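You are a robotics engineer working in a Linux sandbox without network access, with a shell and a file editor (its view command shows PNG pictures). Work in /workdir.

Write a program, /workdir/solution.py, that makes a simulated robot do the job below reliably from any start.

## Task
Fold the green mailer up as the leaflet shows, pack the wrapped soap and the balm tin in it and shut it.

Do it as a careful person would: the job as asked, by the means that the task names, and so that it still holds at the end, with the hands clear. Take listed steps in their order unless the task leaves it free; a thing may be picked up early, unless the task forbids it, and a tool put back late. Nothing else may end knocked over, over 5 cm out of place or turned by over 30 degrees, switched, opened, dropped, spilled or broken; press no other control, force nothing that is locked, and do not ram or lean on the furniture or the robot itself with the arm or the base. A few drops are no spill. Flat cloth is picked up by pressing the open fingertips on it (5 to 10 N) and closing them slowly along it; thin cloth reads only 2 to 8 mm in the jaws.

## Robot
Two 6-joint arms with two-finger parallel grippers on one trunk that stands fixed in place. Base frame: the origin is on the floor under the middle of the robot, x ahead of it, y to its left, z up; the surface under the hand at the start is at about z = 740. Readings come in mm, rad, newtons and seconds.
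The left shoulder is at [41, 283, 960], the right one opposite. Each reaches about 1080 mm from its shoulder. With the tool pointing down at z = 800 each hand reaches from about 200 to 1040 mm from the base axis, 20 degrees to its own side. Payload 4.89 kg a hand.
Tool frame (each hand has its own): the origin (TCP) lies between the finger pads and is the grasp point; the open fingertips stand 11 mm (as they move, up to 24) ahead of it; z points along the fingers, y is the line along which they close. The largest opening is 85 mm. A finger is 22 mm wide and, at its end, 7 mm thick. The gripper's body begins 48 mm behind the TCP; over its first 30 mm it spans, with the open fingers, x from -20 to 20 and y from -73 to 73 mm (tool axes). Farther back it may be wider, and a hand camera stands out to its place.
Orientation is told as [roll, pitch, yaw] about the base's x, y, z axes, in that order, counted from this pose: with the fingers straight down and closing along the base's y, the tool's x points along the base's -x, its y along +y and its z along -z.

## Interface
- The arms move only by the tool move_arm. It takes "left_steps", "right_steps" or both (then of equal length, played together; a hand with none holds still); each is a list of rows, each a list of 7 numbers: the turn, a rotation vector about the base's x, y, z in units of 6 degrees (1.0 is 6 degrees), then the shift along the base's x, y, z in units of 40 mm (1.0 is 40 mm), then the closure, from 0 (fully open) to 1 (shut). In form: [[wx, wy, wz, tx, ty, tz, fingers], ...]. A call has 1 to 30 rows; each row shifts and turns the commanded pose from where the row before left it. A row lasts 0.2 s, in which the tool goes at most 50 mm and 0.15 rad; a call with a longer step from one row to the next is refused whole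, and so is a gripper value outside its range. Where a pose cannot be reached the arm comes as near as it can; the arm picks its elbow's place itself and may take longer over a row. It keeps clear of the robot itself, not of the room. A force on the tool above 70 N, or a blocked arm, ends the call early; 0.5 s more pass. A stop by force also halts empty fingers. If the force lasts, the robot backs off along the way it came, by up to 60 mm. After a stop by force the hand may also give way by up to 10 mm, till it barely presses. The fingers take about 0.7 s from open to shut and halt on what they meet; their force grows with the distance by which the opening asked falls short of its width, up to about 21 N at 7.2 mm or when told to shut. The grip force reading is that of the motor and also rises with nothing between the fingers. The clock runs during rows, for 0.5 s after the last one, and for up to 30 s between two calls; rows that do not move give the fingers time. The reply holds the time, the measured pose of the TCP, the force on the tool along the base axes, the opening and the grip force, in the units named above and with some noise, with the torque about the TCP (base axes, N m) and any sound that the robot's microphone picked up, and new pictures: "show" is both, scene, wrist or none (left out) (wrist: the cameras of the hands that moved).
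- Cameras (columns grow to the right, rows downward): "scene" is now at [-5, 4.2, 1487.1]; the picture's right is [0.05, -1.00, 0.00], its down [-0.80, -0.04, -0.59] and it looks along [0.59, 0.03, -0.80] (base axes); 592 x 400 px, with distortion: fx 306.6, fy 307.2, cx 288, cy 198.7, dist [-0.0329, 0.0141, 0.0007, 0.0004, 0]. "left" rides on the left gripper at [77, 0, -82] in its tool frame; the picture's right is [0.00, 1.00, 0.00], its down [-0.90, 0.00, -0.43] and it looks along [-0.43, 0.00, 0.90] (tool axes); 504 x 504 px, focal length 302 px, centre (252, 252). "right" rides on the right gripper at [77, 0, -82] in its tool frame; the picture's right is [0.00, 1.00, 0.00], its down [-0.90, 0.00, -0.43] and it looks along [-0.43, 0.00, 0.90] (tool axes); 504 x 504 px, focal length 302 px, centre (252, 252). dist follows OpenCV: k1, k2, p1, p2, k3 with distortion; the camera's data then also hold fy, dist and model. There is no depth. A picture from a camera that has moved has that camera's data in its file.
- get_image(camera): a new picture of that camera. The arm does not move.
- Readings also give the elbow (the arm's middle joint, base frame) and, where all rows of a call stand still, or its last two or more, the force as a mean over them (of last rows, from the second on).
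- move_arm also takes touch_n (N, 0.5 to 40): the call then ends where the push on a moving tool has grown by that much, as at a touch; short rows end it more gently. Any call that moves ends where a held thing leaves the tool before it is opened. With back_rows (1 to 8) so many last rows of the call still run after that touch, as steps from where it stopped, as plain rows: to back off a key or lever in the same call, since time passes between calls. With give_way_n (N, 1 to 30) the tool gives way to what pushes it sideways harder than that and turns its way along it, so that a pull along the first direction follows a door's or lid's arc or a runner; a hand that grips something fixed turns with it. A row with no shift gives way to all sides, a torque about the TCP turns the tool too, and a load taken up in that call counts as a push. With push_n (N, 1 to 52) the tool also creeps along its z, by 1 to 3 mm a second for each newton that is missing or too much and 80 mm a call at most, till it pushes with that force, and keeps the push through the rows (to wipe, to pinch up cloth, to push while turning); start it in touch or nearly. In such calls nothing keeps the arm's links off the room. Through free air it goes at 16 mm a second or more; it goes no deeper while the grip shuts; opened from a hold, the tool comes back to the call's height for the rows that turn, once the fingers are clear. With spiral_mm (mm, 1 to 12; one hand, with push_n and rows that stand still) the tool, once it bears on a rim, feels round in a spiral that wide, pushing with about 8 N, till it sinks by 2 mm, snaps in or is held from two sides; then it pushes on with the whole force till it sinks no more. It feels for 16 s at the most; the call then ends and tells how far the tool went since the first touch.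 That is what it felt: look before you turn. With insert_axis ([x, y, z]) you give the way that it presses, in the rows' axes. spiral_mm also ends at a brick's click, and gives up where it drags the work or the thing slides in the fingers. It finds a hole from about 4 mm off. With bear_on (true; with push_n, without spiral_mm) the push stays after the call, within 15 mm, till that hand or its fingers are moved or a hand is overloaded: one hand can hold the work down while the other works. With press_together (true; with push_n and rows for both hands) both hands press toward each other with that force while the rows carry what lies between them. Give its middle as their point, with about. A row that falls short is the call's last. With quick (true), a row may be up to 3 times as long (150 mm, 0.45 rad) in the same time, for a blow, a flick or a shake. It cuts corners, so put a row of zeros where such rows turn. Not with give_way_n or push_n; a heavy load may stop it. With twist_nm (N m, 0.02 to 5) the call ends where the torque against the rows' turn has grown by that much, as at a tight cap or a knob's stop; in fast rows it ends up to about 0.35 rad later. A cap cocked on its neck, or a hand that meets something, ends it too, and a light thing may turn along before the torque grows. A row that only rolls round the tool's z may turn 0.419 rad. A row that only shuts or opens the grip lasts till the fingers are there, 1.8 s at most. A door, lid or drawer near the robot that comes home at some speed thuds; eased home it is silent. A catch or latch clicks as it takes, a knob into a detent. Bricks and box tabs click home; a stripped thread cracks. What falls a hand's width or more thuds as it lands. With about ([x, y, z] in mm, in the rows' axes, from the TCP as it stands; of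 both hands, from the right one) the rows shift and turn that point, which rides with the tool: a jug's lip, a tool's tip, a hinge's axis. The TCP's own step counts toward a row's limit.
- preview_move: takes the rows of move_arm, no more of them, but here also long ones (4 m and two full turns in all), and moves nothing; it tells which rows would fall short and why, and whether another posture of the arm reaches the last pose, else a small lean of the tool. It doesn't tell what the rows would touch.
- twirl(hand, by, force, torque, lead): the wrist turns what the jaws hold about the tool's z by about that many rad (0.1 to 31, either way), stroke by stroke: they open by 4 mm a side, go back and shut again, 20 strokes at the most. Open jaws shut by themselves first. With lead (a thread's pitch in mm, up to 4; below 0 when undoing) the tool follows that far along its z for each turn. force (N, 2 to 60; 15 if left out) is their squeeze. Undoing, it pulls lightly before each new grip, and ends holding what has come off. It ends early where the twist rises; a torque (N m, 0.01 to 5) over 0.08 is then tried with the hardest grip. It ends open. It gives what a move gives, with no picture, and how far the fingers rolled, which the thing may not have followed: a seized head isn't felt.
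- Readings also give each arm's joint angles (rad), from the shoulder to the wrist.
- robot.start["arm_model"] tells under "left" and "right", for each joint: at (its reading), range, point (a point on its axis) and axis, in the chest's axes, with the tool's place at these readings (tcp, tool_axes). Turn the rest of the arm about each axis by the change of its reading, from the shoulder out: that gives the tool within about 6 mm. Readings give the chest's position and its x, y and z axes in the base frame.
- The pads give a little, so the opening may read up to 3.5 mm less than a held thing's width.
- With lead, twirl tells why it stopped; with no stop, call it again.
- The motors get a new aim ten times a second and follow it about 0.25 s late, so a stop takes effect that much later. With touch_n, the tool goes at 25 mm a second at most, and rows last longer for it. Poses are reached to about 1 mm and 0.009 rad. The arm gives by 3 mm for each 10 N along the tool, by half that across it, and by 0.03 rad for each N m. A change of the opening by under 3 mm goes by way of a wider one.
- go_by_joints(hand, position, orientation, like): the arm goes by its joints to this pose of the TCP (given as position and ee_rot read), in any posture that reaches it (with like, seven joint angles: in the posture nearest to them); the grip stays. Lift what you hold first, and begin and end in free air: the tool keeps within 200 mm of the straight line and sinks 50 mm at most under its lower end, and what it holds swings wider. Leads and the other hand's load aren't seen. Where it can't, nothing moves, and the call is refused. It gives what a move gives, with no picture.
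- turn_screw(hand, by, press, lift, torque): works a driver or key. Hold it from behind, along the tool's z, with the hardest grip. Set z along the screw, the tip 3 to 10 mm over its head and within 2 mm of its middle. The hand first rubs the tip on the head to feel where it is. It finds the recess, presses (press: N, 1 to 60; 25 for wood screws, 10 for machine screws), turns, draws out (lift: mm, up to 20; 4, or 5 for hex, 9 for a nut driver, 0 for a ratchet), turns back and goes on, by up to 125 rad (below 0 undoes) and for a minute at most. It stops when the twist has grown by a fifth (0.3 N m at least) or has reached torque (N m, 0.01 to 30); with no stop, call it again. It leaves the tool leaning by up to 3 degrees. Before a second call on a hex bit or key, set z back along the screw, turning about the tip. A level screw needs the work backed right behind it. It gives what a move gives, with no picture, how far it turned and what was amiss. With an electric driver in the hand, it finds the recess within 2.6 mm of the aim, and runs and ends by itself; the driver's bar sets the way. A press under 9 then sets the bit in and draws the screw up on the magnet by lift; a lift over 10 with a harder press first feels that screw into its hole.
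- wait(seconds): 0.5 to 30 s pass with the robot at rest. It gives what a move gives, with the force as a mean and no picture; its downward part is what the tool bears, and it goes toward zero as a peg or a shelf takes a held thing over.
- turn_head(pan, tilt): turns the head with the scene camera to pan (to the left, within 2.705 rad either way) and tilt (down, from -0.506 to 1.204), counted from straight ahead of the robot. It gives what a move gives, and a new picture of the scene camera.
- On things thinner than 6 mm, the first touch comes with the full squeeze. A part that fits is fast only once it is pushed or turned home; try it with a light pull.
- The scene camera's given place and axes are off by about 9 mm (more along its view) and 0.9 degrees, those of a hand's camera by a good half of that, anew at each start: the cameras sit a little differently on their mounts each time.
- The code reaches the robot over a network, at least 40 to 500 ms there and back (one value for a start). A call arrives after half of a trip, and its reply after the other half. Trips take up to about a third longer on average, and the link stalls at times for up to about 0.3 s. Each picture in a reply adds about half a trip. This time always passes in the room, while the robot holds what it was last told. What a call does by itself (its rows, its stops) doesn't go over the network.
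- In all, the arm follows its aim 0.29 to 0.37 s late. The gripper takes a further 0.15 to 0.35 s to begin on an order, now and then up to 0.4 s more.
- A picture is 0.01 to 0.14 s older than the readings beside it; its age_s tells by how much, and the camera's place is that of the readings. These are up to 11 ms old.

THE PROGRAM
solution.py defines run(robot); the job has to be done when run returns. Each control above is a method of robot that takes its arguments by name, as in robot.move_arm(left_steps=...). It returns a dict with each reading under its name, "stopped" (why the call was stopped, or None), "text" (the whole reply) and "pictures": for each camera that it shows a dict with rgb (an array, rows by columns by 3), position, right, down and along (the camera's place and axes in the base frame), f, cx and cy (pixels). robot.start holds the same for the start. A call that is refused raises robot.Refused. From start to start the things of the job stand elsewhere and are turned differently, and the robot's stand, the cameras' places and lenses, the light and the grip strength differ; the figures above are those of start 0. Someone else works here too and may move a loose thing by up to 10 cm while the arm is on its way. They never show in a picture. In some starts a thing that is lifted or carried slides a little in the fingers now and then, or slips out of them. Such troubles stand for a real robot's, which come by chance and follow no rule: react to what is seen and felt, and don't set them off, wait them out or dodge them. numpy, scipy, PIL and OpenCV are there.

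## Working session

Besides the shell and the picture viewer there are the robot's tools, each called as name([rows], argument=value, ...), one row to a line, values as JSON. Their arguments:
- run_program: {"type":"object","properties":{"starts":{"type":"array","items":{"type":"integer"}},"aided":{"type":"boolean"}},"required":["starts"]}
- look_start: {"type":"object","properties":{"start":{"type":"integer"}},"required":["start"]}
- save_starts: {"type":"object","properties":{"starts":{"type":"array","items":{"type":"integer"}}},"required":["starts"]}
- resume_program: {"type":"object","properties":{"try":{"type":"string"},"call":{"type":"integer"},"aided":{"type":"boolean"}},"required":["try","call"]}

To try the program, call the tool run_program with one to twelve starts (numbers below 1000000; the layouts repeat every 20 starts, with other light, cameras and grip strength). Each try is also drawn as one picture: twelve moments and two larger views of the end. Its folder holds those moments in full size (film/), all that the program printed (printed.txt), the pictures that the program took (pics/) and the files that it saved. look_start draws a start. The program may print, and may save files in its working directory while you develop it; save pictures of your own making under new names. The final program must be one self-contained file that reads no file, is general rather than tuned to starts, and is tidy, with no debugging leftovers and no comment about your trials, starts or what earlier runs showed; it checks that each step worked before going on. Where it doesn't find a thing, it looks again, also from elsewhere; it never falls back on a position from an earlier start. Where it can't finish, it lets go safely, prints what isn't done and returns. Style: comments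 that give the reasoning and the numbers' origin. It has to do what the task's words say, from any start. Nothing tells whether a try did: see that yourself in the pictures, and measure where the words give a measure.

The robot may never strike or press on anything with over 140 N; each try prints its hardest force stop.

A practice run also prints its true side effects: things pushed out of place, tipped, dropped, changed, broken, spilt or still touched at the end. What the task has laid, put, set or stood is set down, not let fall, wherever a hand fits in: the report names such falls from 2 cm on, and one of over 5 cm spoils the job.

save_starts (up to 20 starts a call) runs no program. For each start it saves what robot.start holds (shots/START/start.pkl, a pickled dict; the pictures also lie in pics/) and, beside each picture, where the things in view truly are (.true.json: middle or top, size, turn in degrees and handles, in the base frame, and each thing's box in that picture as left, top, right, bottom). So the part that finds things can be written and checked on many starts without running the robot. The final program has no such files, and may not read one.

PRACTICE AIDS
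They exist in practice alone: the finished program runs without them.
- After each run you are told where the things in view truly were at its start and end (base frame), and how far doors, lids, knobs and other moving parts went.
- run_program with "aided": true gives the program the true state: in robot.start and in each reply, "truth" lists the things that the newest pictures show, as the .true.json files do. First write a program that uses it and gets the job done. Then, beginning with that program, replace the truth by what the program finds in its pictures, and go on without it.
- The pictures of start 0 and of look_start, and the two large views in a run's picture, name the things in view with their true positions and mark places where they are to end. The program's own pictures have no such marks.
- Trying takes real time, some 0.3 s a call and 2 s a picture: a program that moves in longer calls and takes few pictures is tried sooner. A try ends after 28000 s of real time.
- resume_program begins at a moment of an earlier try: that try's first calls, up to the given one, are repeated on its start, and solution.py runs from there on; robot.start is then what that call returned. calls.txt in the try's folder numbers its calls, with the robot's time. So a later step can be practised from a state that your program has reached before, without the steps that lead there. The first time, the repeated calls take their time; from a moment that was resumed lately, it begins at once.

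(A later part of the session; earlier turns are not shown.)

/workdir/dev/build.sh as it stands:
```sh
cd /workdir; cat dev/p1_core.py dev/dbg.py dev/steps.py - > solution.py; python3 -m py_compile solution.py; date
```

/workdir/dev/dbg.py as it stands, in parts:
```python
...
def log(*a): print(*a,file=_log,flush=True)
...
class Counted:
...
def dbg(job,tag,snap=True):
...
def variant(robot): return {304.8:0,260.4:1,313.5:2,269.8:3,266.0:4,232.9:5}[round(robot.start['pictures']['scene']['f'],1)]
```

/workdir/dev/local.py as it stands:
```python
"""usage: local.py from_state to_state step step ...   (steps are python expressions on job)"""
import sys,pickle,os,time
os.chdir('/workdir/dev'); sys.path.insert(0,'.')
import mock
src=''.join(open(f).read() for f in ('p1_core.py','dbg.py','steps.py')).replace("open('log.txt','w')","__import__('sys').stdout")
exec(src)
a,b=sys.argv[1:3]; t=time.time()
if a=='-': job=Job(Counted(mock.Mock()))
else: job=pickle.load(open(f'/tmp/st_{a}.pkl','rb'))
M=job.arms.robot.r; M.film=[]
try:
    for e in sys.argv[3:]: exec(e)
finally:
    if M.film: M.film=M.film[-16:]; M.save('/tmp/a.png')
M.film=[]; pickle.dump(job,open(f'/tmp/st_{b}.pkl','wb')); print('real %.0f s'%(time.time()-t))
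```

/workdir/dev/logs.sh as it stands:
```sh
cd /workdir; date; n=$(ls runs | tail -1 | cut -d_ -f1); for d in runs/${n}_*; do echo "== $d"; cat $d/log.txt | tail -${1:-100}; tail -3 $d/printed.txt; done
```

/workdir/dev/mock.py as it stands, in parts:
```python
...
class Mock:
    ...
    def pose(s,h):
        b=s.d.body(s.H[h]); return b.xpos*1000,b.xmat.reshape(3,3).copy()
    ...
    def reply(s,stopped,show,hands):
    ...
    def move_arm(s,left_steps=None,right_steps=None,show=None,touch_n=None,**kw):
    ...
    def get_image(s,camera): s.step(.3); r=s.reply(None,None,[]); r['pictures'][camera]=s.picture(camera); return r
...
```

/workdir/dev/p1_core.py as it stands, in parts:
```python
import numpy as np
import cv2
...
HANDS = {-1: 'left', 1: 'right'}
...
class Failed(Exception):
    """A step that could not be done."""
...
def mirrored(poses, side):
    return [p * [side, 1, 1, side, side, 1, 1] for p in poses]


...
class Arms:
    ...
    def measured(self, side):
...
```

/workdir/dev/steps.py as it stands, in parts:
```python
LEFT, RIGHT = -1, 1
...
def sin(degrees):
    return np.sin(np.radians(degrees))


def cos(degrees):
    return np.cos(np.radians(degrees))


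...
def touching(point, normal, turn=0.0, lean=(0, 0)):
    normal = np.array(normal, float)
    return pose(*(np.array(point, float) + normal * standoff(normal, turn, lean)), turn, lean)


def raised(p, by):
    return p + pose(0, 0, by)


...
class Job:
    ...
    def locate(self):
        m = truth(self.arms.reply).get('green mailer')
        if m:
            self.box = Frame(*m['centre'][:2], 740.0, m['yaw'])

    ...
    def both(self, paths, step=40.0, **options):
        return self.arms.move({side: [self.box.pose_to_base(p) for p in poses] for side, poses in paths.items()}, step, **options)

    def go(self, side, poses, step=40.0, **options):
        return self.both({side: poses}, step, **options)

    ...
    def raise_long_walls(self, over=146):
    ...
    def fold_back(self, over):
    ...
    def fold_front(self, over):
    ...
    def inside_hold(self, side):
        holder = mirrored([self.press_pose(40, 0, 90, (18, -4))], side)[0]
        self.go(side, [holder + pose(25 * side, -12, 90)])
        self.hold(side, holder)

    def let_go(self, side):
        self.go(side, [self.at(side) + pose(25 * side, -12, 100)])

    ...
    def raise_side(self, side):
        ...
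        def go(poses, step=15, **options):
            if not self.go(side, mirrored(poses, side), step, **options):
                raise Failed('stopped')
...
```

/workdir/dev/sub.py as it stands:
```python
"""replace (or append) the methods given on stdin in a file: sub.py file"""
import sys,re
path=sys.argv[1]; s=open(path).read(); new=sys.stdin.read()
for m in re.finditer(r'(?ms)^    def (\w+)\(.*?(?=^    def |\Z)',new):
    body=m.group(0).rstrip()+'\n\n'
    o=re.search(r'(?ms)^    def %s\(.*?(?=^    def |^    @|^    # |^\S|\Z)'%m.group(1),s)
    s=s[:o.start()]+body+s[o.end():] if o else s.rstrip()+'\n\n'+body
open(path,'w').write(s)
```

```bash
cd /workdir && python3 dev/sub.py dev/steps.py <<'EOF'
    def hold(self, side, holder, depth=11.0):
        self.go(side, [raised(holder, 12)])
        self.go(side, [raised(holder, -depth)], 8)

    def fold_ears(self, side, over=160):
        for end in (1, -1):
            def on_ear(a, lean, z=12, r=38):
                normal = (sin(a), end * cos(a), 0)
                return touching((88.4 + r * cos(a) + 0.75 * sin(a), end * (56 - r * sin(a) + 0.75 * cos(a)), z), normal, 0, lean)
            late = (25, -20 if end > 0 else 0)
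            self.go(side, mirrored([pose(170, end * 90, 40, 0, (45, 0)), pose(128, end * 92, 20, 0, (45, 0))], side))
            self.go(side, mirrored([on_ear(0, (45, 0), 18), on_ear(30, (45, 0), 15), on_ear(60, (45, -10)), on_ear(90, (40, -20)), on_ear(115, late), on_ear(140, late), on_ear(over, late)], side), 15, rest=12)
            dbg(self, 'ear over')
            self.go(side, mirrored([on_ear(115, late), pose(88, -end * 3, 12, 0, (30, -15)), pose(105, 0, 12, 0, (35, -15)), pose(170, 0, 30, 0, (45, -5))], side), 30)
            dbg(self, 'ear free')

    def all_ears(self, over=160):
        self.both({LEFT: [raised(self.at(LEFT), 30), pose(-200, 0, 60, 0, (-45, 0))]})
        self.inside_hold(RIGHT)
        self.locate()
        self.fold_ears(LEFT, over)
        self.go(LEFT, [pose(-170, -20, 110, -30, (-25, -7))])
        self.let_go(RIGHT)
        self.go(RIGHT, [pose(200, -20, 90, 0, (45, 0))])
        self.inside_hold(LEFT)
        self.locate()
        self.fold_ears(RIGHT, over)

    def ear_hold(self, side):
        def at(z, gap):
            return mirrored([pose(72, 0, z + 6, 90, (75, 0), gap)], side)[0]
        self.let_go(side)
        self.go(side, [at(85, 85)])
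        self.go(side, [at(61, 85)], 5, rest=1)
        dbg(self, 'on ears')
        self.go(side, [at(56, 58)], 1.2, rest=3)
        dbg(self, 'drawn')
EOF
python3 dev/local.py a b "job.all_ears()" && python3 dev/local.py b c "job.ear_hold(LEFT)" "job.raise_side(RIGHT)" "job.roll_over(RIGHT)"
```

```text
#37 t95 ear over: Rf[1,0,32] box[0,0,1;0,0] B=81 lbe=155  | r_pad-base:23 r_link2-L:0 l_pad-lbe:1 l_fol-lbe:1 
#38 t97 ear free: Rf[1,0,32] box[0,0,1;0,0] B=82 lbe=89  | r_pad-base:23 l_pad-lbe:1 l_fol-lbe:1 
#40 t105 ear over: Rf[1,1,32] box[1,2,1;-1,0] F=82 B=83 lfe=160  | r_pad-base:25 l_pad-lfe:5 lfe-lo:13 l_fol-lfe:1 
#41 t107 ear free: Rf[1,1,32] box[1,2,1;-1,0] F=85 lfe=93 lbe=88  | r_pad-base:23 
#49 t128 ear over: Lf[-1,0,32] box[0,0,1;0,0] B=82 lbe=89 rbe=155  | r_pad-base:23 l_pad-base:25 l_link2-L:0 r_pad-rbe:1 r_fol-rbe:1 
#50 t130 ear free: Lf[-1,0,32] box[0,0,1;0,0] rbe=90  | l_pad-base:25 
#52 t138 ear over: Lf[0,0,32] box[0,0,1;0,0] F=83 B=84 rfe=156  | l_pad-base:25 r_pad-rfe:1 base-lfe:0 r_fol-rfe:2 
#53 t140 ear free: Lf[0,2,32] box[0,2,1;1,0] F=85 rfe=90 rbe=88  | l_pad-base:28 r_pad-rbe:4 
real 14 s
#56 t146 on ears: Lf[0,-1,13] box[0,2,1;1,0] B=72  | l_link-lw:0 l_pad-lbe:13 !left sing:15
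#57 t148 drawn: Lf[0,-3,17] box[-1,3,1;1,0] F=91 B=85 lfe=89 lbe=87 rbe=89  | l_pad-lbe:15 l_pad-lfe:5 !left sing:15
#60 t156 edge: Lf[0,-2,15] Rf[6,0,3] box[-1,3,1;0,0] lfe=85 lbe=81  | l_pad-lfe:6 l_pad-lbe:13 base-rfe:0 lfe-lo:0 r_pad-table:2 r_pad-ri:2 !left sing:15
#61 t158 lifted: Lf[0,-2,15] Rf[1,0,1] box[-2,3,1;0,0] rt=11 ri=54  | base-rfe:0 l_pad-lfe:7 l_pad-lbe:9 r_pad-ri:3 lfe-lo:0 !left sing:15
#63 t164 free: Lf[1,-1,14] box[-2,3,1;0,0] lfe=83 lbe=79 rt=1 ri=24  | base-rfe:0 lfe-lo:1 l_pad-lfe:8 l_pad-lbe:8 r_pad-ri:0 !left sing:15
#64 t167 half: Lf[0,-1,13] box[-2,3,3;0,1] lo=1 ro=44 rt=7 ri=39  | base-rfe:0 lfe-lo:2 l_pad-lfe:8 l_pad-lbe:6 l_cam-li:0 r_fol-ri:1 r_pad-ri:1 !left sing:15
#65 t170 upright: Lf[1,-1,13] box[-2,3,1;0,0] lfe=77 lbe=75 lo=0 ro=86 rt=10 ri=46  | lfe-lo:2 l_pad-lfe:9 l_pad-lbe:5 l_cam-li:1 r_pad-ri:1 base-rfe:1 !left sing:15
#66 t172 sprung: Lf[1,-1,12] box[-2,3,1;0,0] ro=43 rt=2 ri=24  | base-rfe:1 l_pad-lfe:8 l_pad-lbe:4 l_cam-li:1 r_pad-ri:1 lfe-lo:1 r_fol-ri:0 !left sing:15
#68 t176 r0: Lf[1,-1,12] box[-2,3,2;0,1] lo=1 ro=89 rt=6 ri=35  | lfe-lo:2 l_pad-lfe:8 l_pad-lbe:4 l_cam-li:2 r_fol-ri:0 r_pad-ri:0 !left sing:15
#69 t178 r1: Lf[1,0,12] box[-2,3,2;0,1] lfe=76 rbe=90 ro=91 rt=14 ri=50  | lfe-lo:2 l_pad-lfe:8 l_pad-lbe:3 l_cam-li:2 r_pad-ri:1 rfe-ro:1 rbe-ro:0 !left sing:15
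#70 t179 r2: Lf[1,0,12] Rf[0,0,1] box[-2,3,1;0,0] lfe=72 lbe=74 lo=0 rt=35 ri=56  | lfe-lo:2 l_pad-lfe:8 rfe-ro:1 l_pad-lbe:3 rbe-ro:0 l_cam-li:2 r_pad-ri:1 base-rfe:1 !left sing:15
#71 t181 r3: Lf[1,-1,12] Rf[0,0,1] box[-2,3,1;0,0] lfe=70 rbe=89 ro=88 rt=60 ri=65  | base-rfe:1 l_pad-lfe:8 l_pad-lbe:3 l_cam-li:2 r_pad-ri:2 F-ri:4 !left sing:15
#72 t183 r4: Lf[1,-1,11] Rf[-1,0,1] box[-2,4,1;0,0] lfe=69 rt=75 ri=79  | F-ri:2 l_pad-lfe:8 l_pad-lbe:2 l_cam-li:2 r_pad-ri:2 rbe-ro:0 rbe-ri:1 !left sing:15
#73 t184 r5: Lf[1,-1,11] Rf[-1,0,1] box[-2,4,1;0,0] lfe=67 rfe=89 lbe=72 rt=78 ri=95  | F-ri:2 l_pad-lfe:7 l_pad-lbe:2 rbe-ro:1 rbe-ri:1 l_cam-li:2 r_pad-ri:2 rfe-ri:1 rbe-rt:3 !left sing:15
  ## 74 sound: click
#74 t186 pinched: Lf[1,-1,11] Rf[-6,0,5] box[-2,4,1;0,0] B=86 lfe=64 lbe=71 rt=91 ri=91 AIMr[0,1,1,0,0,0,6]  | F-ri:1 l_pad-lfe:8 l_pad-lbe:2 rbe-rt:28 rbe-ri:5 l_cam-li:2 r_pad-ro:21 r_pad-ri:17 rfe-ri:2 !left sing:16
#75 t188 opened: Lf[0,-1,11] box[-2,4,1;0,0] rbe=90 ro=89  | F-ri:1 l_pad-lfe:7 l_pad-lbe:2 rbe-rt:2 l_cam-li:3 !left sing:16
real 16 s
```

```bash
cd /workdir && python3 - <<'EOF'
s=open('dev/steps.py').read()
s=s.replace("[on_ear(115, late), pose(88, -end * 3, 12, 0, (30, -15)), pose(105, 0, 12, 0, (35, -15)), pose(170, 0, 30, 0, (45, -5))]","[on_ear(140, late), on_ear(115, late), on_ear(85, late), pose(170, end * 15, 30, 0, (45, -5))]")
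s=s[:s.index('    def ear_hold')]
open('dev/steps.py','w').write(s)
EOF
python3 dev/sub.py dev/steps.py <<'EOF'
    def roll_over(self, side):
        def astride(inner, outer):
            span = np.subtract(inner, outer)
            x, z = np.add(inner, outer) / 2
            return pose(x, -2, z, 0, (np.degrees(np.arctan2(span[1], -span[0])), -7), np.hypot(*span))

        def go(poses, step=15, **options):
            if not self.go(side, mirrored(poses, side), step, **options):
                raise Failed('stopped')
        go([astride((160, 94), (200, 58))], rest=2)
        go([astride((135, 94), (175, 58)), astride((95, 99), (135, 60)), astride((70, 97), (108, 56)), astride((55, 88), (92.5, 54))], 10)
        go([astride((52, 70), (92.5, 54))], 6)
        dbg(self, 'r2')
        go([astride((58, 50), (92.5, 46))], 5, rest=1)
        dbg(self, 'r3')
        go([astride((70, 37), (92.5, 37))], 4, rest=1)
        dbg(self, 'r4')
        go([astride((80, 32), (92, 32))], 3, rest=1)
        dbg(self, 'r5')
        go([pose(88.2, -2, 30, 0, (0, -7), 0)], 2, rest=4)
        dbg(self, 'pinched')
        go([pose(88.2, -2, 24, 0, (0, -7), 0)], 2, rest=1)
        dbg(self, 'pushed')
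        go([pose(88.2, -2, 24, 0, (0, -7), 30)], 2, rest=2, show='both')
        dbg(self, 'opened')

    def grip_wall(self, side):
        self.locate()
        self.go(side, mirrored([pose(88.2, -2, 35, 0, (0, -7), 30)], side), 10)
        self.go(side, mirrored([pose(88.2, -2, 35, 0, (0, -7), 0)], side), rest=3)
        self.go(side, mirrored([pose(88.2, -2, 30, 0, (0, -7), 0)], side), 3)
        dbg(self, 'gripped')
EOF
python3 dev/local.py a b "job.all_ears()" | cut -c1-170 && python3 dev/local.py b c "job.raise_side(RIGHT)" "job.roll_over(RIGHT)" "job.grip_wall(RIGHT)" "job.let_go(LEFT)" "job.go(LEFT,[pose(-200,-20,100,-90)])" "job.raise_side(LEFT)" "job.roll_over(LEFT)" | cut -c1-200
```

```text
#37 t95 ear over: Rf[1,0,32] box[0,0,1;0,0] B=81 lbe=155  | r_pad-base:23 r_link2-L:0 l_pad-lbe:1 l_fol-lbe:1 
#38 t97 ear free: Rf[1,0,32] box[0,0,1;0,0] lbe=89  | r_pad-base:23 
#40 t105 ear over: Rf[1,1,32] box[1,2,1;-1,0] F=81 B=83 lfe=160  | r_pad-base:25 l_pad-lfe:5 lfe-lo:15 l_fol-lfe:1 
#41 t107 ear free: Rf[1,1,32] box[1,2,1;-1,0] F=85 lfe=93  | r_pad-base:23 
#49 t127 ear over: Lf[-1,0,32] box[0,0,1;0,0] B=82 rbe=155  | r_pad-base:23 l_pad-base:25 l_link2-L:0 r_pad-rbe:1 r_fol-rbe:1 
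#50 t130 ear free: Lf[-1,0,32] box[0,0,1;0,0] rbe=89  | l_pad-base:25 r_pad-rbe:1 
#52 t138 ear over: Lf[0,0,32] box[0,0,1;0,0] F=83 B=84 rfe=156  | l_pad-base:25 r_pad-rfe:1 base-lfe:0 r_fol-rfe:1 
#53 t140 ear free: Lf[0,0,32] box[0,0,1;0,0] F=85 rfe=90  | l_pad-base:25 r_fol-rfe:0 
real 13 s
#56 t147 edge: Lf[0,0,32] Rf[7,0,3] box[0,0,1;0,0]   | l_pad-base:25 r_pad-table:1 r_pad-ri:3 
#57 t149 lifted: Lf[-1,0,32] Rf[5,0,9] box[0,0,1;0,0] rt=2 ri=63  | l_pad-base:25 r_pad-ri:4 
#59 t155 free: Lf[0,0,32] box[0,0,1;0,0] rt=1 ri=29  | l_pad-base:25 
#60 t159 half: Lf[0,0,32] box[0,0,1;0,0] ro=45 rt=6 ri=44  | l_pad-base:25 r_fol-ri:1 r_pad-ri:1 
#61 t162 upright: Lf[0,0,32] box[0,0,1;0,0] ro=82 rt=9 ri=56  | l_pad-base:25 r_pad-ri:1 
#62 t164 sprung: Lf[0,0,32] box[0,0,1;0,0] ro=41 rt=1 ri=29  | l_pad-base:25 r_pad-ri:1 r_fol-ri:0 
#65 t170 r2: Lf[0,0,32] box[0,0,1;0,0] ro=90 rt=25 ri=67  | l_pad-base:25 r_fol-ri:0 r_pad-ri:1 rfe-ro:0 rbe-ro:0 
#66 t171 r3: Lf[0,0,32] Rf[0,0,1] box[0,0,1;0,0] rbe=90 rt=50 ri=75  | l_pad-base:25 r_pad-ri:1 rbe-rt:0 
#67 t173 r4: Lf[0,0,32] Rf[0,0,1] box[0,0,1;0,0] rbe=89 ro=89 rt=66 ri=86  | l_pad-base:25 r_pad-ri:2 r_pad-ro:2 
#68 t175 r5: Lf[0,0,32] Rf[0,0,2] box[0,0,1;0,0] rt=69 ri=101  | l_pad-base:25 r_pad-ro:2 r_pad-ri:1 rbe-rt:3 rbe-ri:1 
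  ## 69 sound: click
#69 t177 pinched: Lf[0,0,32] Rf[0,0,5] box[0,0,1;0,0] F=87 B=87 ro=90 rt=91 ri=90 AIMr[0,0,1,0,0,0,6]  | l_pad-base:25 rfe-ro:0 rbe-rt:0 r_pad-ro:21 r_pad-ri:21 
#70 t178 pushed: Lf[0,0,32] Rf[-1,0,18] box[0,0,1;0,0]  AIMr[0,0,5,0,0,0,6]  | l_pad-base:25 rfe-rt:0 rbe-rt:1 r_pad-ro:21 r_pad-ri:22 rfe-ri:0 rbe-ri:0 
#71 t180 opened: Lf[0,0,32] box[0,0,1;0,0]   | l_pad-base:25 rfe-rt:0 rbe-rt:0 
#74 t184 gripped: Lf[0,0,32] Rf[0,0,13] box[0,0,1;0,0]  AIMr[0,0,4,0,0,0,6]  | l_pad-base:25 r_pad-ro:21 r_pad-ri:22 rfe-rt:0 rbe-rt:1 
#79 t191 edge: Lf[-5,1,0] Rf[6,-1,2] box[1,0,1;0,0]  AIMr[0,-1,1,0,0,0,6]  | rfe-rt:1 rbe-rt:1 rbe-ri:0 r_pad-ro:23 r_pad-ri:24 rfe-ri:0 l_pad-table:4 l_pad-li:3 
#80 t194 lifted: Lf[-1,1,1] Rf[4,0,5] box[1,0,1;0,0] lt=17 li=48 AIMr[0,-1,0,0,0,0,6]  | rfe-rt:0 rbe-rt:1 l_pad-li:3 r_pad-ro:20 r_pad-ri:23 
#82 t199 free: Rf[-1,-1,2] box[0,0,1;0,0] lt=4 li=21 AIMr[0,0,0,0,0,0,6]  | l_pad-li:0 r_pad-ro:29 r_pad-ri:22 rfe-rt:1 rbe-rt:1 
#83 t203 half: Lf[-1,-1,0] Rf[0,2,1] box[1,0,1;0,0] lo=44 lt=13 li=38 AIMr[0,0,0,0,0,0,6]  | r_pad-ro:28 r_pad-ri:24 rbe-rt:1 l_fol-li:1 rfe-rt:0 rfe-ro:1 rbe-ro:1 l_pad-li:1 
#84 t206 upright: Rf[0,-2,-0] box[1,0,1;0,0] lo=90 lt=12 li=36 AIMr[0,0,0,0,0,0,6]  | rbe-rt:1 l_pad-li:1 r_pad-ro:22 r_pad-ri:24 rfe-rt:0 
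#85 t208 sprung: Rf[0,2,-0] box[0,0,1;0,0] rbe=91 lo=43 lt=4 li=22 AIMr[0,0,0,0,0,0,6]  | rfe-rt:0 l_pad-li:1 r_pad-ro:23 r_pad-ri:25 l_fol-li:0 rbe-rt:1 
#88 t214 r2: Lf[0,-2,2] Rf[0,3,-1] box[0,0,1;-0,0] lo=89 lt=41 li=50 AIMr[0,0,0,0,0,0,6]  | rfe-rt:1 r_pad-ro:28 r_pad-ri:25 l_fol-li:0 l_pad-li:2 rfe-ro:0 rbe-rt:0 lbe-lo:0 
#89 t216 r3: Lf[-1,-3,-0] Rf[0,3,-0] box[1,0,2;-0,0] T=52 lfe=90 lo=86 lt=68 li=58 ro=90 AIMr[0,-1,0,0,0,0,6]  | rfe-rt:0 l_pad-lo:4 l_pad-li:2 r_pad-ro:22 r_pad-ri:22 rbe-rt:0 l_box-T:1 
#90 t217 r4: Lf[-1,1,0] Rf[0,-2,-0] box[0,0,1;0,0] T=48 rbe=89 lo=89 lt=82 li=70 AIMr[0,0,0,0,0,0,6]  | l_box-T:5 rbe-rt:1 l_pad-lo:2 l_pad-li:2 r_pad-ro:26 r_pad-ri:21 lfe-li:0 rfe-ro:2 r_box-T:1 lbe
#91 t219 r5: Lf[-1,1,0] Rf[0,-2,0] box[0,0,1;-0,0] T=49 lt=90 li=81 AIMr[0,0,0,0,0,0,6]  | l_pad-lo:1 l_pad-li:1 r_pad-ro:21 r_pad-ri:21 rbe-rt:0 rfe-rt:0 
  ## 92 sound: click
#92 t221 pinched: Lf[0,-2,4] Rf[0,2,1] box[0,0,1;0,0] lo=90 li=90 AIMl[0,0,1,0,0,0,6] AIMr[0,0,0,0,0,0,6]  | l_pad-lo:22 r_pad-ro:22 r_pad-ri:23 l_pad-li:22 lbe-lt:0 lfe-lt:0 
#93 t223 pushed: Lf[1,-2,18] Rf[0,1,0] box[0,0,1;0,0] lt=91 AIMl[0,0,5,0,0,0,6] AIMr[0,0,0,0,0,0,6]  | lfe-lt:0 lbe-lt:0 l_pad-lo:22 l_pad-li:22 r_pad-ro:22 r_pad-ri:22 lfe-li:0 lbe-li:0 
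#94 t224 opened:  box[0,0,1;0,0] lfe=91 lt=90 AIMr[0,0,0,0,0,0,6]  | lbe-lt:0 rbe-rt:1 r_pad-ro:28 r_pad-ri:22 lfe-lt:0 
real 25 s
```

```bash
cd /workdir && python3 - <<'EOF'
s=open('dev/steps.py').read()
i=s.index('    def roll_over')
s=s[:i]+s[i:].replace(', -7)',', -13)').replace(', -2, ',', 0, ')
open('dev/steps.py','w').write(s)
EOF
sh dev/build.sh <<'EOF'
def run(robot):
    v=variant(robot); job=Job(Counted(robot)); over=(153,160,160)[v]; ears=(160,160,168)[v]
    def look():
        r=job.arms.robot.get_image(camera='scene'); job.arms.reply={**job.arms.reply,**r}
    try:
        job.raise_long_walls(); job.fold_back(over); job.fold_front(over); look(); job.all_ears(ears); job.go(RIGHT,[pose(150,-20,130)],show='both'); dbg(job,'ears'); job.raise_side(RIGHT); job.roll_over(RIGHT)
        job.grip_wall(RIGHT); job.let_go(LEFT); job.go(LEFT,[pose(-200,-20,100,-90)],show='both'); job.raise_side(LEFT); job.roll_over(LEFT)
    except Failed as e: log(e)
EOF
```

```text
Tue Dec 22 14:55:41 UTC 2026
```

run_program(starts=[6,46], aided=true)

```text
start 6: the program ran to its end; ended at 187 s after 70 calls; force stops 0; side effects: gift box is still touched; gift box right side is still touched; gift box right inner is still touched; picture: runs/014_start6/film.png
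truly, at the start (base frame, mm): green mailer middle [522.0, -26.0, 741.0], turned -82.0 degrees; wrapped soap middle [431.0, 236.0, 750.0], turned -143.0 degrees; green mailer inside top [526.0, -26.0, 742.0], turned -82.0 degrees; balm tin middle [432.0, -361.0, 749.0], turned -90.0 degrees; green mailer left back ear middle [591.0, 98.0, 741.0], turned to 0.0 degrees (shut 90.0, open 0.0); green mailer left wall top middle [500.0, 130.0, 741.0], turned to 0.0 degrees (shut 90.0, open 0.0); green mailer left outer wall middle [505.0, 96.0, 741.0], turned to -0.0 degrees (shut 90.0, open 0.0); green mailer left inner wall middle [495.0, 163.0, 741.0], turned to 0.0 degrees (shut 90.0, open 0.0); green mailer left lid wing middle [681.0, 104.0, 741.0], turned to 0.0 degrees (shut 90.0, open 0.0); green mailer back wall middle [609.0, -14.0, 741.0], turned to -0.0 degrees (shut 90.0, open 0.0); green mailer left front ear middle [420.0, 74.0, 741.0], turned to -0.0 degrees (shut 90.0, open 0.0); green mailer lid middle [695.0, -2.0, 741.0], turned to -0.0 degrees (shut 90.0, open 0.0); green mailer right inner wall middle [548.0, -215.0, 741.0], turned to 0.0 degrees (shut 90.0, open 0.0); green mailer right wall top middle [544.0, -182.0, 741.0], turned to 0.0 degrees (shut 90.0, open 0.0); green mailer tuck flap middle [778.0, 10.0, 741.0], turned to -0.0 degrees (shut 90.0, open 0.0); green mailer front wall middle [435.0, -38.0, 741.0], turned to 0.0 degrees (shut 90.0, open 0.0)
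truly, at the end (base frame, mm): green mailer middle [526.0, -28.0, 741.0], turned -81.0 degrees; wrapped soap middle [431.0, 236.0, 750.0], turned -143.0 degrees; green mailer inside top [530.0, -27.0, 742.0], turned -81.0 degrees; balm tin middle [432.0, -361.0, 749.0], turned -90.0 degrees; green mailer right wall top middle [540.0, -116.0, 807.0], turned to 42.3 degrees (shut 90.0, open 0.0); green mailer right inner wall middle [539.0, -108.0, 778.0], turned to 126.2 degrees (shut 90.0, open 0.0); green mailer right outer wall middle [540.0, -118.0, 773.0], turned to 90.3 degrees (shut 90.0, open 0.0); green mailer right front ear middle [504.0, -121.0, 775.0], turned to 89.9 degrees (shut 90.0, open 0.0); green mailer right back ear middle [575.0, -110.0, 775.0], turned to 89.9 degrees (shut 90.0, open 0.0); green mailer left front ear middle [477.0, 55.0, 775.0], turned to 87.8 degrees (shut 90.0, open 0.0); green mailer left back ear middle [549.0, 67.0, 775.0], turned to 85.8 degrees (shut 90.0, open 0.0); green mailer front wall middle [466.0, -37.0, 772.0], turned to 81.1 degrees (shut 90.0, open 0.0); green mailer back wall middle [587.0, -19.0, 773.0], turned to 81.3 degrees (shut 90.0, open 0.0); green mailer left outer wall middle [508.0, 94.0, 741.0], turned to 0.0 degrees (shut 90.0, open 0.0); green mailer right lid wing middle [615.0, -122.0, 860.0], turned to 0.0 degrees (shut 90.0, open 0.0); green mailer left wall top middle [503.0, 127.0, 741.0], turned to 0.9 degrees (shut 90.0, open 0.0)
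truly, parts that move: green mailer left back ear turns from 90 (shut) to 0 (open) degrees: 0 at the start, -26.2 to 153.7 on the way, 85.8 at the end; green mailer left wall top turns from 90 (shut) to 0 (open) degrees: 0 at the start, 0 to 2.1 on the way, 0.9 at the end; green mailer left outer wall turns from 90 (shut) to 0 (open) degrees: -0 at the start, -0.2 to 0.1 on the way, 0 at the end; green mailer left inner wall turns from 90 (shut) to 0 (open) degrees: 0 at the start, 0 to 0 on the way, -0 at the end; green mailer left lid wing turns from 90 (shut) to 0 (open) degrees: 0 at the start, 0 to 0 on the way, 0 at the end; green mailer back wall turns from 90 (shut) to 0 (open) degrees: -0 at the start, -0 to 151.8 on the way, 81.3 at the end; green mailer left front ear turns from 90 (shut) to 0 (open) degrees: -0 at the start, -21.8 to 157.1 on the way, 87.8 at the end; green mailer lid turns from 90 (shut) to 0 (open) degrees: -0 at the start, -0 to 5.4 on the way, 0.9 at the end

start 46: the program ran to its end; ended at 228 s after 93 calls; force stops 0; side effects: gift box right side is still touched; gift box right inner is still touched; gift box left inner is still touched; picture: runs/014_start46/film.png
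truly, at the start (base frame, mm): green mailer middle [522.0, -26.0, 741.0], turned -82.0 degrees; wrapped soap middle [431.0, 236.0, 750.0], turned -143.0 degrees; green mailer inside top [526.0, -26.0, 742.0], turned -82.0 degrees; balm tin middle [432.0, -361.0, 749.0], turned -90.0 degrees; green mailer right inner wall middle [548.0, -215.0, 741.0], turned to 0.0 degrees (shut 90.0, open 0.0); green mailer right wall top middle [544.0, -182.0, 741.0], turned to 0.0 degrees (shut 90.0, open 0.0); green mailer right outer wall middle [539.0, -148.0, 741.0], turned to -0.0 degrees (shut 90.0, open 0.0); green mailer right back ear middle [623.0, -126.0, 741.0], turned to 0.0 degrees (shut 90.0, open 0.0); green mailer right front ear middle [452.0, -150.0, 741.0], turned to -0.0 degrees (shut 90.0, open 0.0); green mailer left inner wall middle [495.0, 163.0, 741.0], turned to 0.0 degrees (shut 90.0, open 0.0); green mailer left wall top middle [500.0, 130.0, 741.0], turned to 0.0 degrees (shut 90.0, open 0.0); green mailer left outer wall middle [505.0, 96.0, 741.0], turned to -0.0 degrees (shut 90.0, open 0.0); green mailer left back ear middle [591.0, 98.0, 741.0], turned to 0.0 degrees (shut 90.0, open 0.0); green mailer right lid wing middle [711.0, -107.0, 741.0], turned to 0.0 degrees (shut 90.0, open 0.0); green mailer left front ear middle [420.0, 74.0, 741.0], turned to -0.0 degrees (shut 90.0, open 0.0); green mailer left lid wing middle [681.0, 104.0, 741.0], turned to 0.0 degrees (shut 90.0, open 0.0)
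truly, at the end (base frame, mm): green mailer middle [529.0, -26.0, 741.0], turned -80.0 degrees; wrapped soap middle [429.0, 233.0, 750.0], turned -146.0 degrees; green mailer inside top [533.0, -25.0, 742.0], turned -80.0 degrees; balm tin middle [432.0, -361.0, 749.0], turned -90.0 degrees; green mailer right wall top middle [545.0, -113.0, 806.0], turned to 54.5 degrees (shut 90.0, open 0.0); green mailer left wall top middle [514.0, 61.0, 807.0], turned to 40.7 degrees (shut 90.0, open 0.0); green mailer left inner wall middle [515.0, 54.0, 778.0], turned to 128.0 degrees (shut 90.0, open 0.0); green mailer right inner wall middle [544.0, -111.0, 776.0], turned to 125.1 degrees (shut 90.0, open 0.0); green mailer left outer wall middle [513.0, 63.0, 773.0], turned to 90.4 degrees (shut 90.0, open 0.0); green mailer right outer wall middle [545.0, -115.0, 773.0], turned to 90.4 degrees (shut 90.0, open 0.0); green mailer left front ear middle [479.0, 55.0, 775.0], turned to 89.9 degrees (shut 90.0, open 0.0); green mailer right front ear middle [510.0, -119.0, 775.0], turned to 89.9 degrees (shut 90.0, open 0.0); green mailer left back ear middle [549.0, 67.0, 774.0], turned to 89.9 degrees (shut 90.0, open 0.0); green mailer right lid wing middle [619.0, -119.0, 860.0], turned to 0.1 degrees (shut 90.0, open 0.0); green mailer front wall middle [470.0, -37.0, 772.0], turned to 82.1 degrees (shut 90.0, open 0.0); green mailer left lid wing middle [581.0, 91.0, 860.0], turned to 0.0 degrees (shut 90.0, open 0.0)
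truly, parts that move: green mailer right inner wall turns from 90 (shut) to 0 (open) degrees: 0 at the start, 0 to 131.6 on the way, 125.1 at the end; green mailer right wall top turns from 90 (shut) to 0 (open) degrees: 0 at the start, -0.2 to 54.5 on the way, 54.5 at the end; green mailer right outer wall turns from 90 (shut) to 0 (open) degrees: -0 at the start, -0.1 to 91.4 on the way, 90.4 at the end; green mailer right back ear turns from 90 (shut) to 0 (open) degrees: 0 at the start, -48.4 to 157.4 on the way, 89.9 at the end; green mailer right front ear turns from 90 (shut) to 0 (open) degrees: -0 at the start, -31.1 to 167.6 on the way, 89.9 at the end; green mailer left inner wall turns from 90 (shut) to 0 (open) degrees: 0 at the start, 0 to 135.1 on the way, 128 at the end; green mailer left wall top turns from 90 (shut) to 0 (open) degrees: 0 at the start, -0.1 to 40.7 on the way, 40.7 at the end; green mailer left outer wall turns from 90 (shut) to 0 (open) degrees: -0 at the start, -2.4 to 92 on the way, 90.4 at the end
```

```bash
cd /workdir && sh dev/logs.sh 48 | sed 's/box\[[^]]*\]//'
```

```text
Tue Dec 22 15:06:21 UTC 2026
== runs/014_start46
#5 t9 edge: Lf[-2,-1,22] Rf[1,-9,6]  
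#6 t11 lifted: Lf[-3,1,21] Rf[0,-6,4]  F=53
#10 t22 edge: Lf[-1,-1,22] Rf[1,6,2]  F=22
#11 t24 lifted: Lf[-1,-3,23] Rf[1,4,4]  T=64
#17 t36 behind: Lf[-3,-2,30] Rf[0,2,0]  T=86 lt=2
#18 t38 pinched: Lf[-2,-3,29] Rf[1,-1,0]  T=89
#19 t44 pulled: Lf[-2,-3,30] Rf[-2,2,-3]  B=109 L=5 T=19 lo=-2 lt=4
#21 t48 released: Lf[-1,-2,29]  B=55 L=1 T=37 lo=-0 lt=3
#23 t54 slid: Lf[-1,-3,28]  B=135 T=46
#25 t60 back over: Lf[-1,-2,29] Rf[-1,3,13]  B=159 lbe=-48 rbe=-48
#26 t63 back free: Lf[-2,-3,29]  B=91 lbe=-21 rbe=-21 AIMr[-2,-3,1,0,0,0,0]
#30 t76 front over: Lf[-2,1,28] Rf[3,-6,12]  F=154 B=90 lfe=-31 rfe=-31
#31 t78 front free: Lf[-1,0,28]  F=87 lfe=-11 rfe=-11
#38 t97 ear over: Rf[3,-8,32]  F=86 B=80 lbe=164 lt=1
#39 t99 ear free: Rf[3,-8,33]  lbe=92
#41 t107 ear over: Rf[2,-6,32]  F=80 lfe=164
#42 t110 ear free: Rf[1,-5,30]  lfe=92
#50 t132 ear over: Lf[-8,-5,27]  B=82 L=0 rbe=157 AIMr[0,-4,1,0,0,0,0]
#51 t134 ear free: Lf[-8,-4,27]  rbe=88 AIMr[-2,-4,0,0,0,0,0]
#53 t142 ear over: Lf[-6,-4,27]  rfe=168
#54 t144 ear free: Lf[-8,-3,26]  rfe=94
#55 t146 ears: Lf[-5,-4,26]  
#58 t152 edge: Lf[-4,-4,26] Rf[4,-1,8]  
#59 t154 lifted: Lf[-5,-3,26] Rf[5,-4,8]  rt=6 ri=55
#61 t160 free: Lf[-5,-3,26]  rt=-0 ri=24
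#62 t163 half: Lf[-4,-2,25] Rf[1,0,-0]  ro=42 rt=9 ri=44
#63 t166 upright: Lf[-5,-3,26]  ro=80 rt=12 ri=55 AIMr[0,-3,0,0,0,0,0]
#64 t168 sprung: Lf[-5,-4,26]  ro=38 rt=1 ri=28
#67 t176 r2: Lf[-4,-2,26] Rf[-1,-1,1]  rbe=90 ro=90 rt=12 ri=82
#68 t178 r3: Lf[-3,-2,26]  rt=10 ri=115
#69 t179 r4: Lf[-4,-2,25] Rf[-2,1,2]  rfe=90 rt=23 ri=132
#70 t181 r5: Lf[-3,-3,25] Rf[-2,-1,2]  rt=46 ri=127
#71 t183 pinched: Lf[-3,-2,25] Rf[-7,0,5]  rt=53 AIMr[0,0,1,1,0,0,7]
#72 t184 pushed: Lf[-2,-2,24] Rf[-8,-3,18]  ri=126 AIMr[0,0,7,1,0,0,7]
#73 t187 opened: Lf[-2,-2,25]  F=82 rt=45 ri=121
#76 t192 gripped: Lf[-2,-2,26] Rf[-3,-2,8]  rt=53 ri=126 AIMr[-1,-1,3,0,0,0,6]
#81 t200 edge: Lf[-6,1,3] Rf[2,2,8]   AIMr[1,-3,4,0,0,0,6]
#82 t202 lifted: Lf[-2,1,0] Rf[3,-1,10]  lt=12 li=52 AIMr[1,-3,3,0,0,0,6]
#84 t207 free: Lf[0,0,-1] Rf[3,-1,10]  lt=-0 li=22 rt=54 AIMr[1,-3,3,0,0,0,6]
#85 t211 half: Lf[-1,0,-1] Rf[2,1,8]  lo=46 lt=9 li=41 ri=125 AIMr[1,-3,4,0,0,0,6]
#86 t214 upright: Rf[2,0,9]  lo=91 li=39 AIMr[1,-2,4,0,0,0,6]
#87 t216 sprung: Rf[2,-1,10]  lo=44 lt=1 li=23 AIMr[1,-2,4,0,0,0,6]
#90 t222 r2: Rf[1,2,8]  lo=89 lt=13 li=81 AIMr[1,-2,4,0,0,0,6]
#91 t224 r3: Lf[-1,-1,1] Rf[2,0,9]  lo=90 lt=10 li=114 AIMr[1,-2,4,0,0,0,6]
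#92 t226 r4: Lf[1,1,2] Rf[1,-1,10]  lfe=90 lbe=90 lt=16 li=135 AIMr[1,-2,4,0,0,0,6]
  !!STOP 93 stopped in row 4 (left hand): the held thing left the tool; the commanded pose is now the measured one
stopped
== runs/014_start6
#5 t9 edge: Lf[-5,-3,25] Rf[1,-8,4]  
#6 t11 lifted: Lf[-4,0,25] Rf[0,-6,6]  F=54
#10 t22 edge: Lf[-4,-1,25] Rf[1,9,1]  F=23
#11 t25 lifted: Lf[-1,-3,25] Rf[3,5,6]  T=65
#17 t37 behind: Lf[-4,-4,31] Rf[1,1,0]  T=86 lt=2
#18 t40 pinched: Lf[-2,-5,31] Rf[1,0,0]  T=89
#19 t45 pulled: Lf[-2,-5,30]  B=108 L=5 T=19
#21 t49 released: Lf[-2,-5,31]  B=55 L=1 T=37
#23 t56 slid: Lf[0,-6,31]  B=135 T=46
#25 t61 back over: Lf[0,-5,30] Rf[0,1,8]  B=152 lbe=-26 rbe=-26
#26 t65 back free: Lf[0,-4,31]  B=86 lbe=-8 rbe=-8
#30 t77 front over: Lf[-2,-2,29] Rf[2,-3,7]  F=150 B=86 lfe=-22 rfe=-22
#31 t81 front free: Lf[-2,-2,30]  F=86 lfe=-7 rfe=-7
#38 t100 ear over: Rf[0,-6,27]  B=83 lbe=154
#39 t102 ear free: Rf[0,-5,27]  B=82 lbe=86
#41 t110 ear over: Rf[1,-4,27]  F=79 lfe=157
#42 t113 ear free: Rf[0,-3,27]  lfe=88
#50 t135 ear over: Lf[-3,-5,25]  rbe=152 lt=1
#51 t138 ear free: Lf[-4,-6,26]  rbe=85
#53 t146 ear over: Lf[-2,-4,25]  F=81 rfe=159
#54 t148 ear free: Lf[-3,-3,26]  rfe=89
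#55 t150 ears: Lf[-2,-2,24]  
#58 t157 edge: Lf[-3,-3,24] Rf[9,-1,8]  
#59 t159 lifted: Lf[-1,-3,24] Rf[5,0,8]  rt=4 ri=61
#61 t165 free: Lf[-2,-3,25]  rt=0 ri=27
#62 t169 half: Lf[-1,-2,25]  ro=42 rt=9 ri=48
#63 t172 upright: Lf[-2,-2,25]  rbe=88 ro=80 rt=11 ri=58
#64 t174 sprung: Lf[-2,-3,25]  rbe=85 ro=38 rt=1 ri=30
#67 t181 r2: Lf[-2,-2,24] Rf[1,0,1]  rfe=90 rbe=90 ro=90 rt=12 ri=82
#68 t183 r3: Lf[-1,-1,24] Rf[-1,0,1]  rfe=89 rbe=89 ro=88 rt=10 ri=115
#69 t185 r4: Lf[-1,-1,24] Rf[-1,1,2]  ro=90 rt=20 ri=132
  !!STOP 70 stopped in row 4 (right hand): the held thing left the tool; the commanded pose is now the measured one
stopped
```

```bash
cd /workdir && python3 dev/sub.py dev/p1_core.py <<'EOF'
    def move(self, paths, step=40.0, rest=0, loose=False, **options):
        tracks = {side: self.track(self.aim[side], poses, step) for side, poses in paths.items()}
        count = max(map(len, tracks.values())) + rest
        for track in tracks.values():
            track += [track[-1]] * (count - len(track))
        show = options.pop('show', None)
        done = 0
        while done < count:
            before = dict(self.aim)
            rows = {HANDS[side] + '_steps': [self.row(side, p) for p in track[done:done + 30]]
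                    for side, track in tracks.items()}
            shown = {'show': show} if show and done + 30 >= count else {}
            self.reply = self.robot.move_arm(**rows, **options, **shown)
            why = self.reply['stopped'] or ''
            halted = [side for side, hand in HANDS.items() if why or hand + ' hand out of reach' in self.reply['text']]
            for side in halted:
                self.aim[side] = np.r_[self.measured(side)[:6], self.aim[side][6]]
            if loose and 'left the tool' in why:
                row = re.search(r'row (\d+)', why)
                done += int(row.group(1)) if row else 30
                left = {side: tracks.get(side, [])[done:] or [tracks.get(side, [before[side]])[-1]] for side in HANDS}
                return self.move(left, step, loose=True, show=show, **options)
            if halted:
                return False
            done += 30
        return True
EOF
sed -i 's/^import numpy as np$/import re\n\nimport numpy as np/' dev/p1_core.py
sed -i 's/if not self.go(side, mirrored(poses, side), step, \*\*options):/if not self.go(side, mirrored(poses, side), step, loose=True, **options):/' dev/steps.py
cat >> dev/dbg.py <<'EOF'
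def resumed(robot,press={},gap={}):
    job=Job(Counted(robot)); A=job.arms
    for h,d in press.items(): A.aim[h][2]-=d
    for h,g in gap.items(): A.aim[h][6]=g
    return job
def look(job):
    r=job.arms.robot.get_image(camera='scene'); job.arms.reply={**job.arms.reply,**r}
EOF
python3 dev/sub.py dev/steps.py <<'EOF'
    def right_walls(self):
        lean = (30, 5)
        self.go(RIGHT, [pose(200, 105, 90, 0, lean), pose(112, 105, 105, 0, lean)])
        self.go(RIGHT, [pose(112, 58, 105, 0, lean)], 12, rest=3)
        dbg(self, 'back nudged')
        lean = (30, -25)
        self.go(RIGHT, [pose(112, 85, 105, 0, (30, 5)), pose(190, 85, 130, 0, (30, 5)), pose(190, -100, 100, 0, lean), pose(50, -95, 45, 0, lean)])
        self.go(RIGHT, [touching((50, -53, 45), (0, -1, 0), 0, lean)], 10, rest=3)
        dbg(self, 'front nudged')
        self.go(RIGHT, [pose(50, -95, 45, 0, lean), pose(190, -90, 80, 0, lean)])
        dbg(self, 'nudged')
EOF
python3 dev/local.py b c "job.raise_side(RIGHT)" "job.right_walls()" "job.roll_over(RIGHT)" | cut -c1-200 | tail -12
sh dev/build.sh <<'EOF'
def run(robot):
    job=resumed(robot,{LEFT:9}); look(job); job.locate()
    try:
        job.right_walls(); job.roll_over(RIGHT)
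        job.grip_wall(RIGHT); job.let_go(LEFT); job.go(LEFT,[pose(-200,-20,100,-90)],show='both'); job.raise_side(LEFT); job.roll_over(LEFT)
    except Failed as e: log(e)
EOF
```

```text
#64 t168 back nudged: Lf[0,-1,32] Rf[0,2,-0] box[0,0,1;-0,0] B=88 L=1 rw=22  | l_pad-base:27 l_link2-L:3 r_pad-rw:2 
#66 t173 front nudged: Lf[0,0,32] Rf[0,-3,-1] box[0,0,1;0,0] F=92 B=84 L=-0 rw=7  | l_pad-base:25 r_pad-F:3 base-lfe:1 base-rfe:1 
#67 t175 nudged: Lf[0,0,32] box[0,0,1;0,0] F=86  | l_pad-base:25 
#70 t183 r2: Lf[0,0,32] box[0,0,1;0,0] ro=90 rt=27 ri=66  | l_pad-base:25 r_fol-ri:0 r_pad-ri:1 rfe-ro:1 rbe-ro:1 
#71 t184 r3: Lf[0,0,32] Rf[0,0,1] box[0,0,1;0,0] rbe=91 rt=52 ri=74  | l_pad-base:25 r_pad-ri:1 rbe-rt:0 
#72 t186 r4: Lf[0,0,32] Rf[0,0,1] box[0,0,1;0,0] rbe=90 ro=89 rt=68 ri=85  | l_pad-base:25 r_pad-ri:2 r_pad-ro:2 
#73 t188 r5: Lf[0,0,32] Rf[0,0,2] box[0,0,1;0,0] rt=71 ri=100  | l_pad-base:25 r_pad-ro:2 r_pad-ri:1 rbe-rt:4 rbe-ri:1 
  ## 74 sound: click
#74 t190 pinched: Lf[0,0,32] Rf[0,0,5] box[0,0,1;0,0] F=87 B=87 rt=91 ri=90 AIMr[0,0,1,0,0,0,6]  | l_pad-base:26 l_link2-L:0 rbe-rt:0 r_pad-ro:21 r_pad-ri:21 
#75 t191 pushed: Lf[0,0,32] Rf[-1,-1,18] box[0,0,1;0,0] ro=90 AIMr[0,0,5,0,0,0,6]  | l_pad-base:25 rfe-rt:0 rbe-rt:1 r_pad-ro:21 r_pad-ri:22 rfe-ri:0 rbe-ri:0 
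#76 t193 opened: Lf[0,0,32] box[0,0,1;0,0]   | l_pad-base:25 
real 12 s
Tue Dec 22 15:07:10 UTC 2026
```

resume_program(try="014_start46", call=64, aided=true)

```text
start 46: the program ran to its end; ended at 249 s after 40 calls; force stops 0; side effects: gift box right side is still touched; gift box right inner is still touched; gift box left inner is still touched; picture: runs/015_start46/film.png
truly, at the start (base frame, mm): green mailer middle [522.0, -26.0, 741.0], turned -82.0 degrees; wrapped soap middle [431.0, 236.0, 750.0], turned -143.0 degrees; green mailer inside top [526.0, -26.0, 742.0], turned -82.0 degrees; balm tin middle [432.0, -361.0, 749.0], turned -90.0 degrees; green mailer right inner wall middle [548.0, -215.0, 741.0], turned to 0.0 degrees (shut 90.0, open 0.0); green mailer right wall top middle [544.0, -182.0, 741.0], turned to 0.0 degrees (shut 90.0, open 0.0); green mailer right outer wall middle [539.0, -148.0, 741.0], turned to -0.0 degrees (shut 90.0, open 0.0); green mailer right back ear middle [623.0, -126.0, 741.0], turned to 0.0 degrees (shut 90.0, open 0.0); green mailer right front ear middle [452.0, -150.0, 741.0], turned to -0.0 degrees (shut 90.0, open 0.0); green mailer left inner wall middle [495.0, 163.0, 741.0], turned to 0.0 degrees (shut 90.0, open 0.0); green mailer left wall top middle [500.0, 130.0, 741.0], turned to 0.0 degrees (shut 90.0, open 0.0); green mailer left outer wall middle [505.0, 96.0, 741.0], turned to -0.0 degrees (shut 90.0, open 0.0); green mailer left back ear middle [591.0, 98.0, 741.0], turned to 0.0 degrees (shut 90.0, open 0.0); green mailer right lid wing middle [711.0, -107.0, 741.0], turned to 0.0 degrees (shut 90.0, open 0.0); green mailer left front ear middle [420.0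, 74.0, 741.0], turned to -0.0 degrees (shut 90.0, open 0.0); green mailer left lid wing middle [681.0, 104.0, 741.0], turned to 0.0 degrees (shut 90.0, open 0.0)
truly, at the end (base frame, mm): green mailer middle [538.0, -23.0, 741.0], turned -72.0 degrees; wrapped soap middle [433.0, 228.0, 750.0], turned -143.0 degrees; green mailer inside top [541.0, -21.0, 742.0], turned -72.0 degrees; balm tin middle [432.0, -361.0, 749.0], turned -90.0 degrees; green mailer right wall top middle [565.0, -107.0, 806.0], turned to 54.7 degrees (shut 90.0, open 0.0); green mailer left inner wall middle [513.0, 52.0, 779.0], turned to 121.5 degrees (shut 90.0, open 0.0); green mailer left outer wall middle [509.0, 64.0, 773.0], turned to 89.6 degrees (shut 90.0, open 0.0); green mailer left wall top middle [510.0, 62.0, 807.0], turned to 41.4 degrees (shut 90.0, open 0.0); green mailer right inner wall middle [564.0, -105.0, 776.0], turned to 124.9 degrees (shut 90.0, open 0.0); green mailer right outer wall middle [566.0, -109.0, 773.0], turned to 90.4 degrees (shut 90.0, open 0.0); green mailer left front ear middle [479.0, 51.0, 773.0], turned to 89.5 degrees (shut 90.0, open 0.0); green mailer right front ear middle [534.0, -117.0, 772.0], turned to 89.9 degrees (shut 90.0, open 0.0); green mailer right lid wing middle [625.0, -106.0, 861.0], turned to 4.9 degrees (shut 90.0, open 0.0); green mailer left lid wing middle [561.0, 97.0, 861.0], turned to 0.0 degrees (shut 90.0, open 0.0); green mailer front wall middle [483.0, -41.0, 773.0], turned to 87.4 degrees (shut 90.0, open 0.0); green mailer back wall middle [592.0, -5.0, 773.0], turned to 87.8 degrees (shut 90.0, open 0.0)
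truly, parts that move: green mailer right inner wall turns from 90 (shut) to 0 (open) degrees: 0 at the start, 0 to 137.8 on the way, 124.9 at the end; green mailer right wall top turns from 90 (shut) to 0 (open) degrees: 0 at the start, -0.2 to 54.7 on the way, 54.7 at the end; green mailer right outer wall turns from 90 (shut) to 0 (open) degrees: -0 at the start, -0.1 to 90.6 on the way, 90.4 at the end; green mailer right back ear turns from 90 (shut) to 0 (open) degrees: 0 at the start, -48.4 to 157.4 on the way, 89.9 at the end; green mailer right front ear turns from 90 (shut) to 0 (open) degrees: -0 at the start, -31.1 to 167.6 on the way, 89.9 at the end; green mailer left inner wall turns from 90 (shut) to 0 (open) degrees: 0 at the start, 0 to 140.9 on the way, 121.5 at the end; green mailer left wall top turns from 90 (shut) to 0 (open) degrees: 0 at the start, 0 to 53.2 on the way, 41.4 at the end; green mailer left outer wall turns from 90 (shut) to 0 (open) degrees: -0 at the start, -2.4 to 90.4 on the way, 89.6 at the end
```

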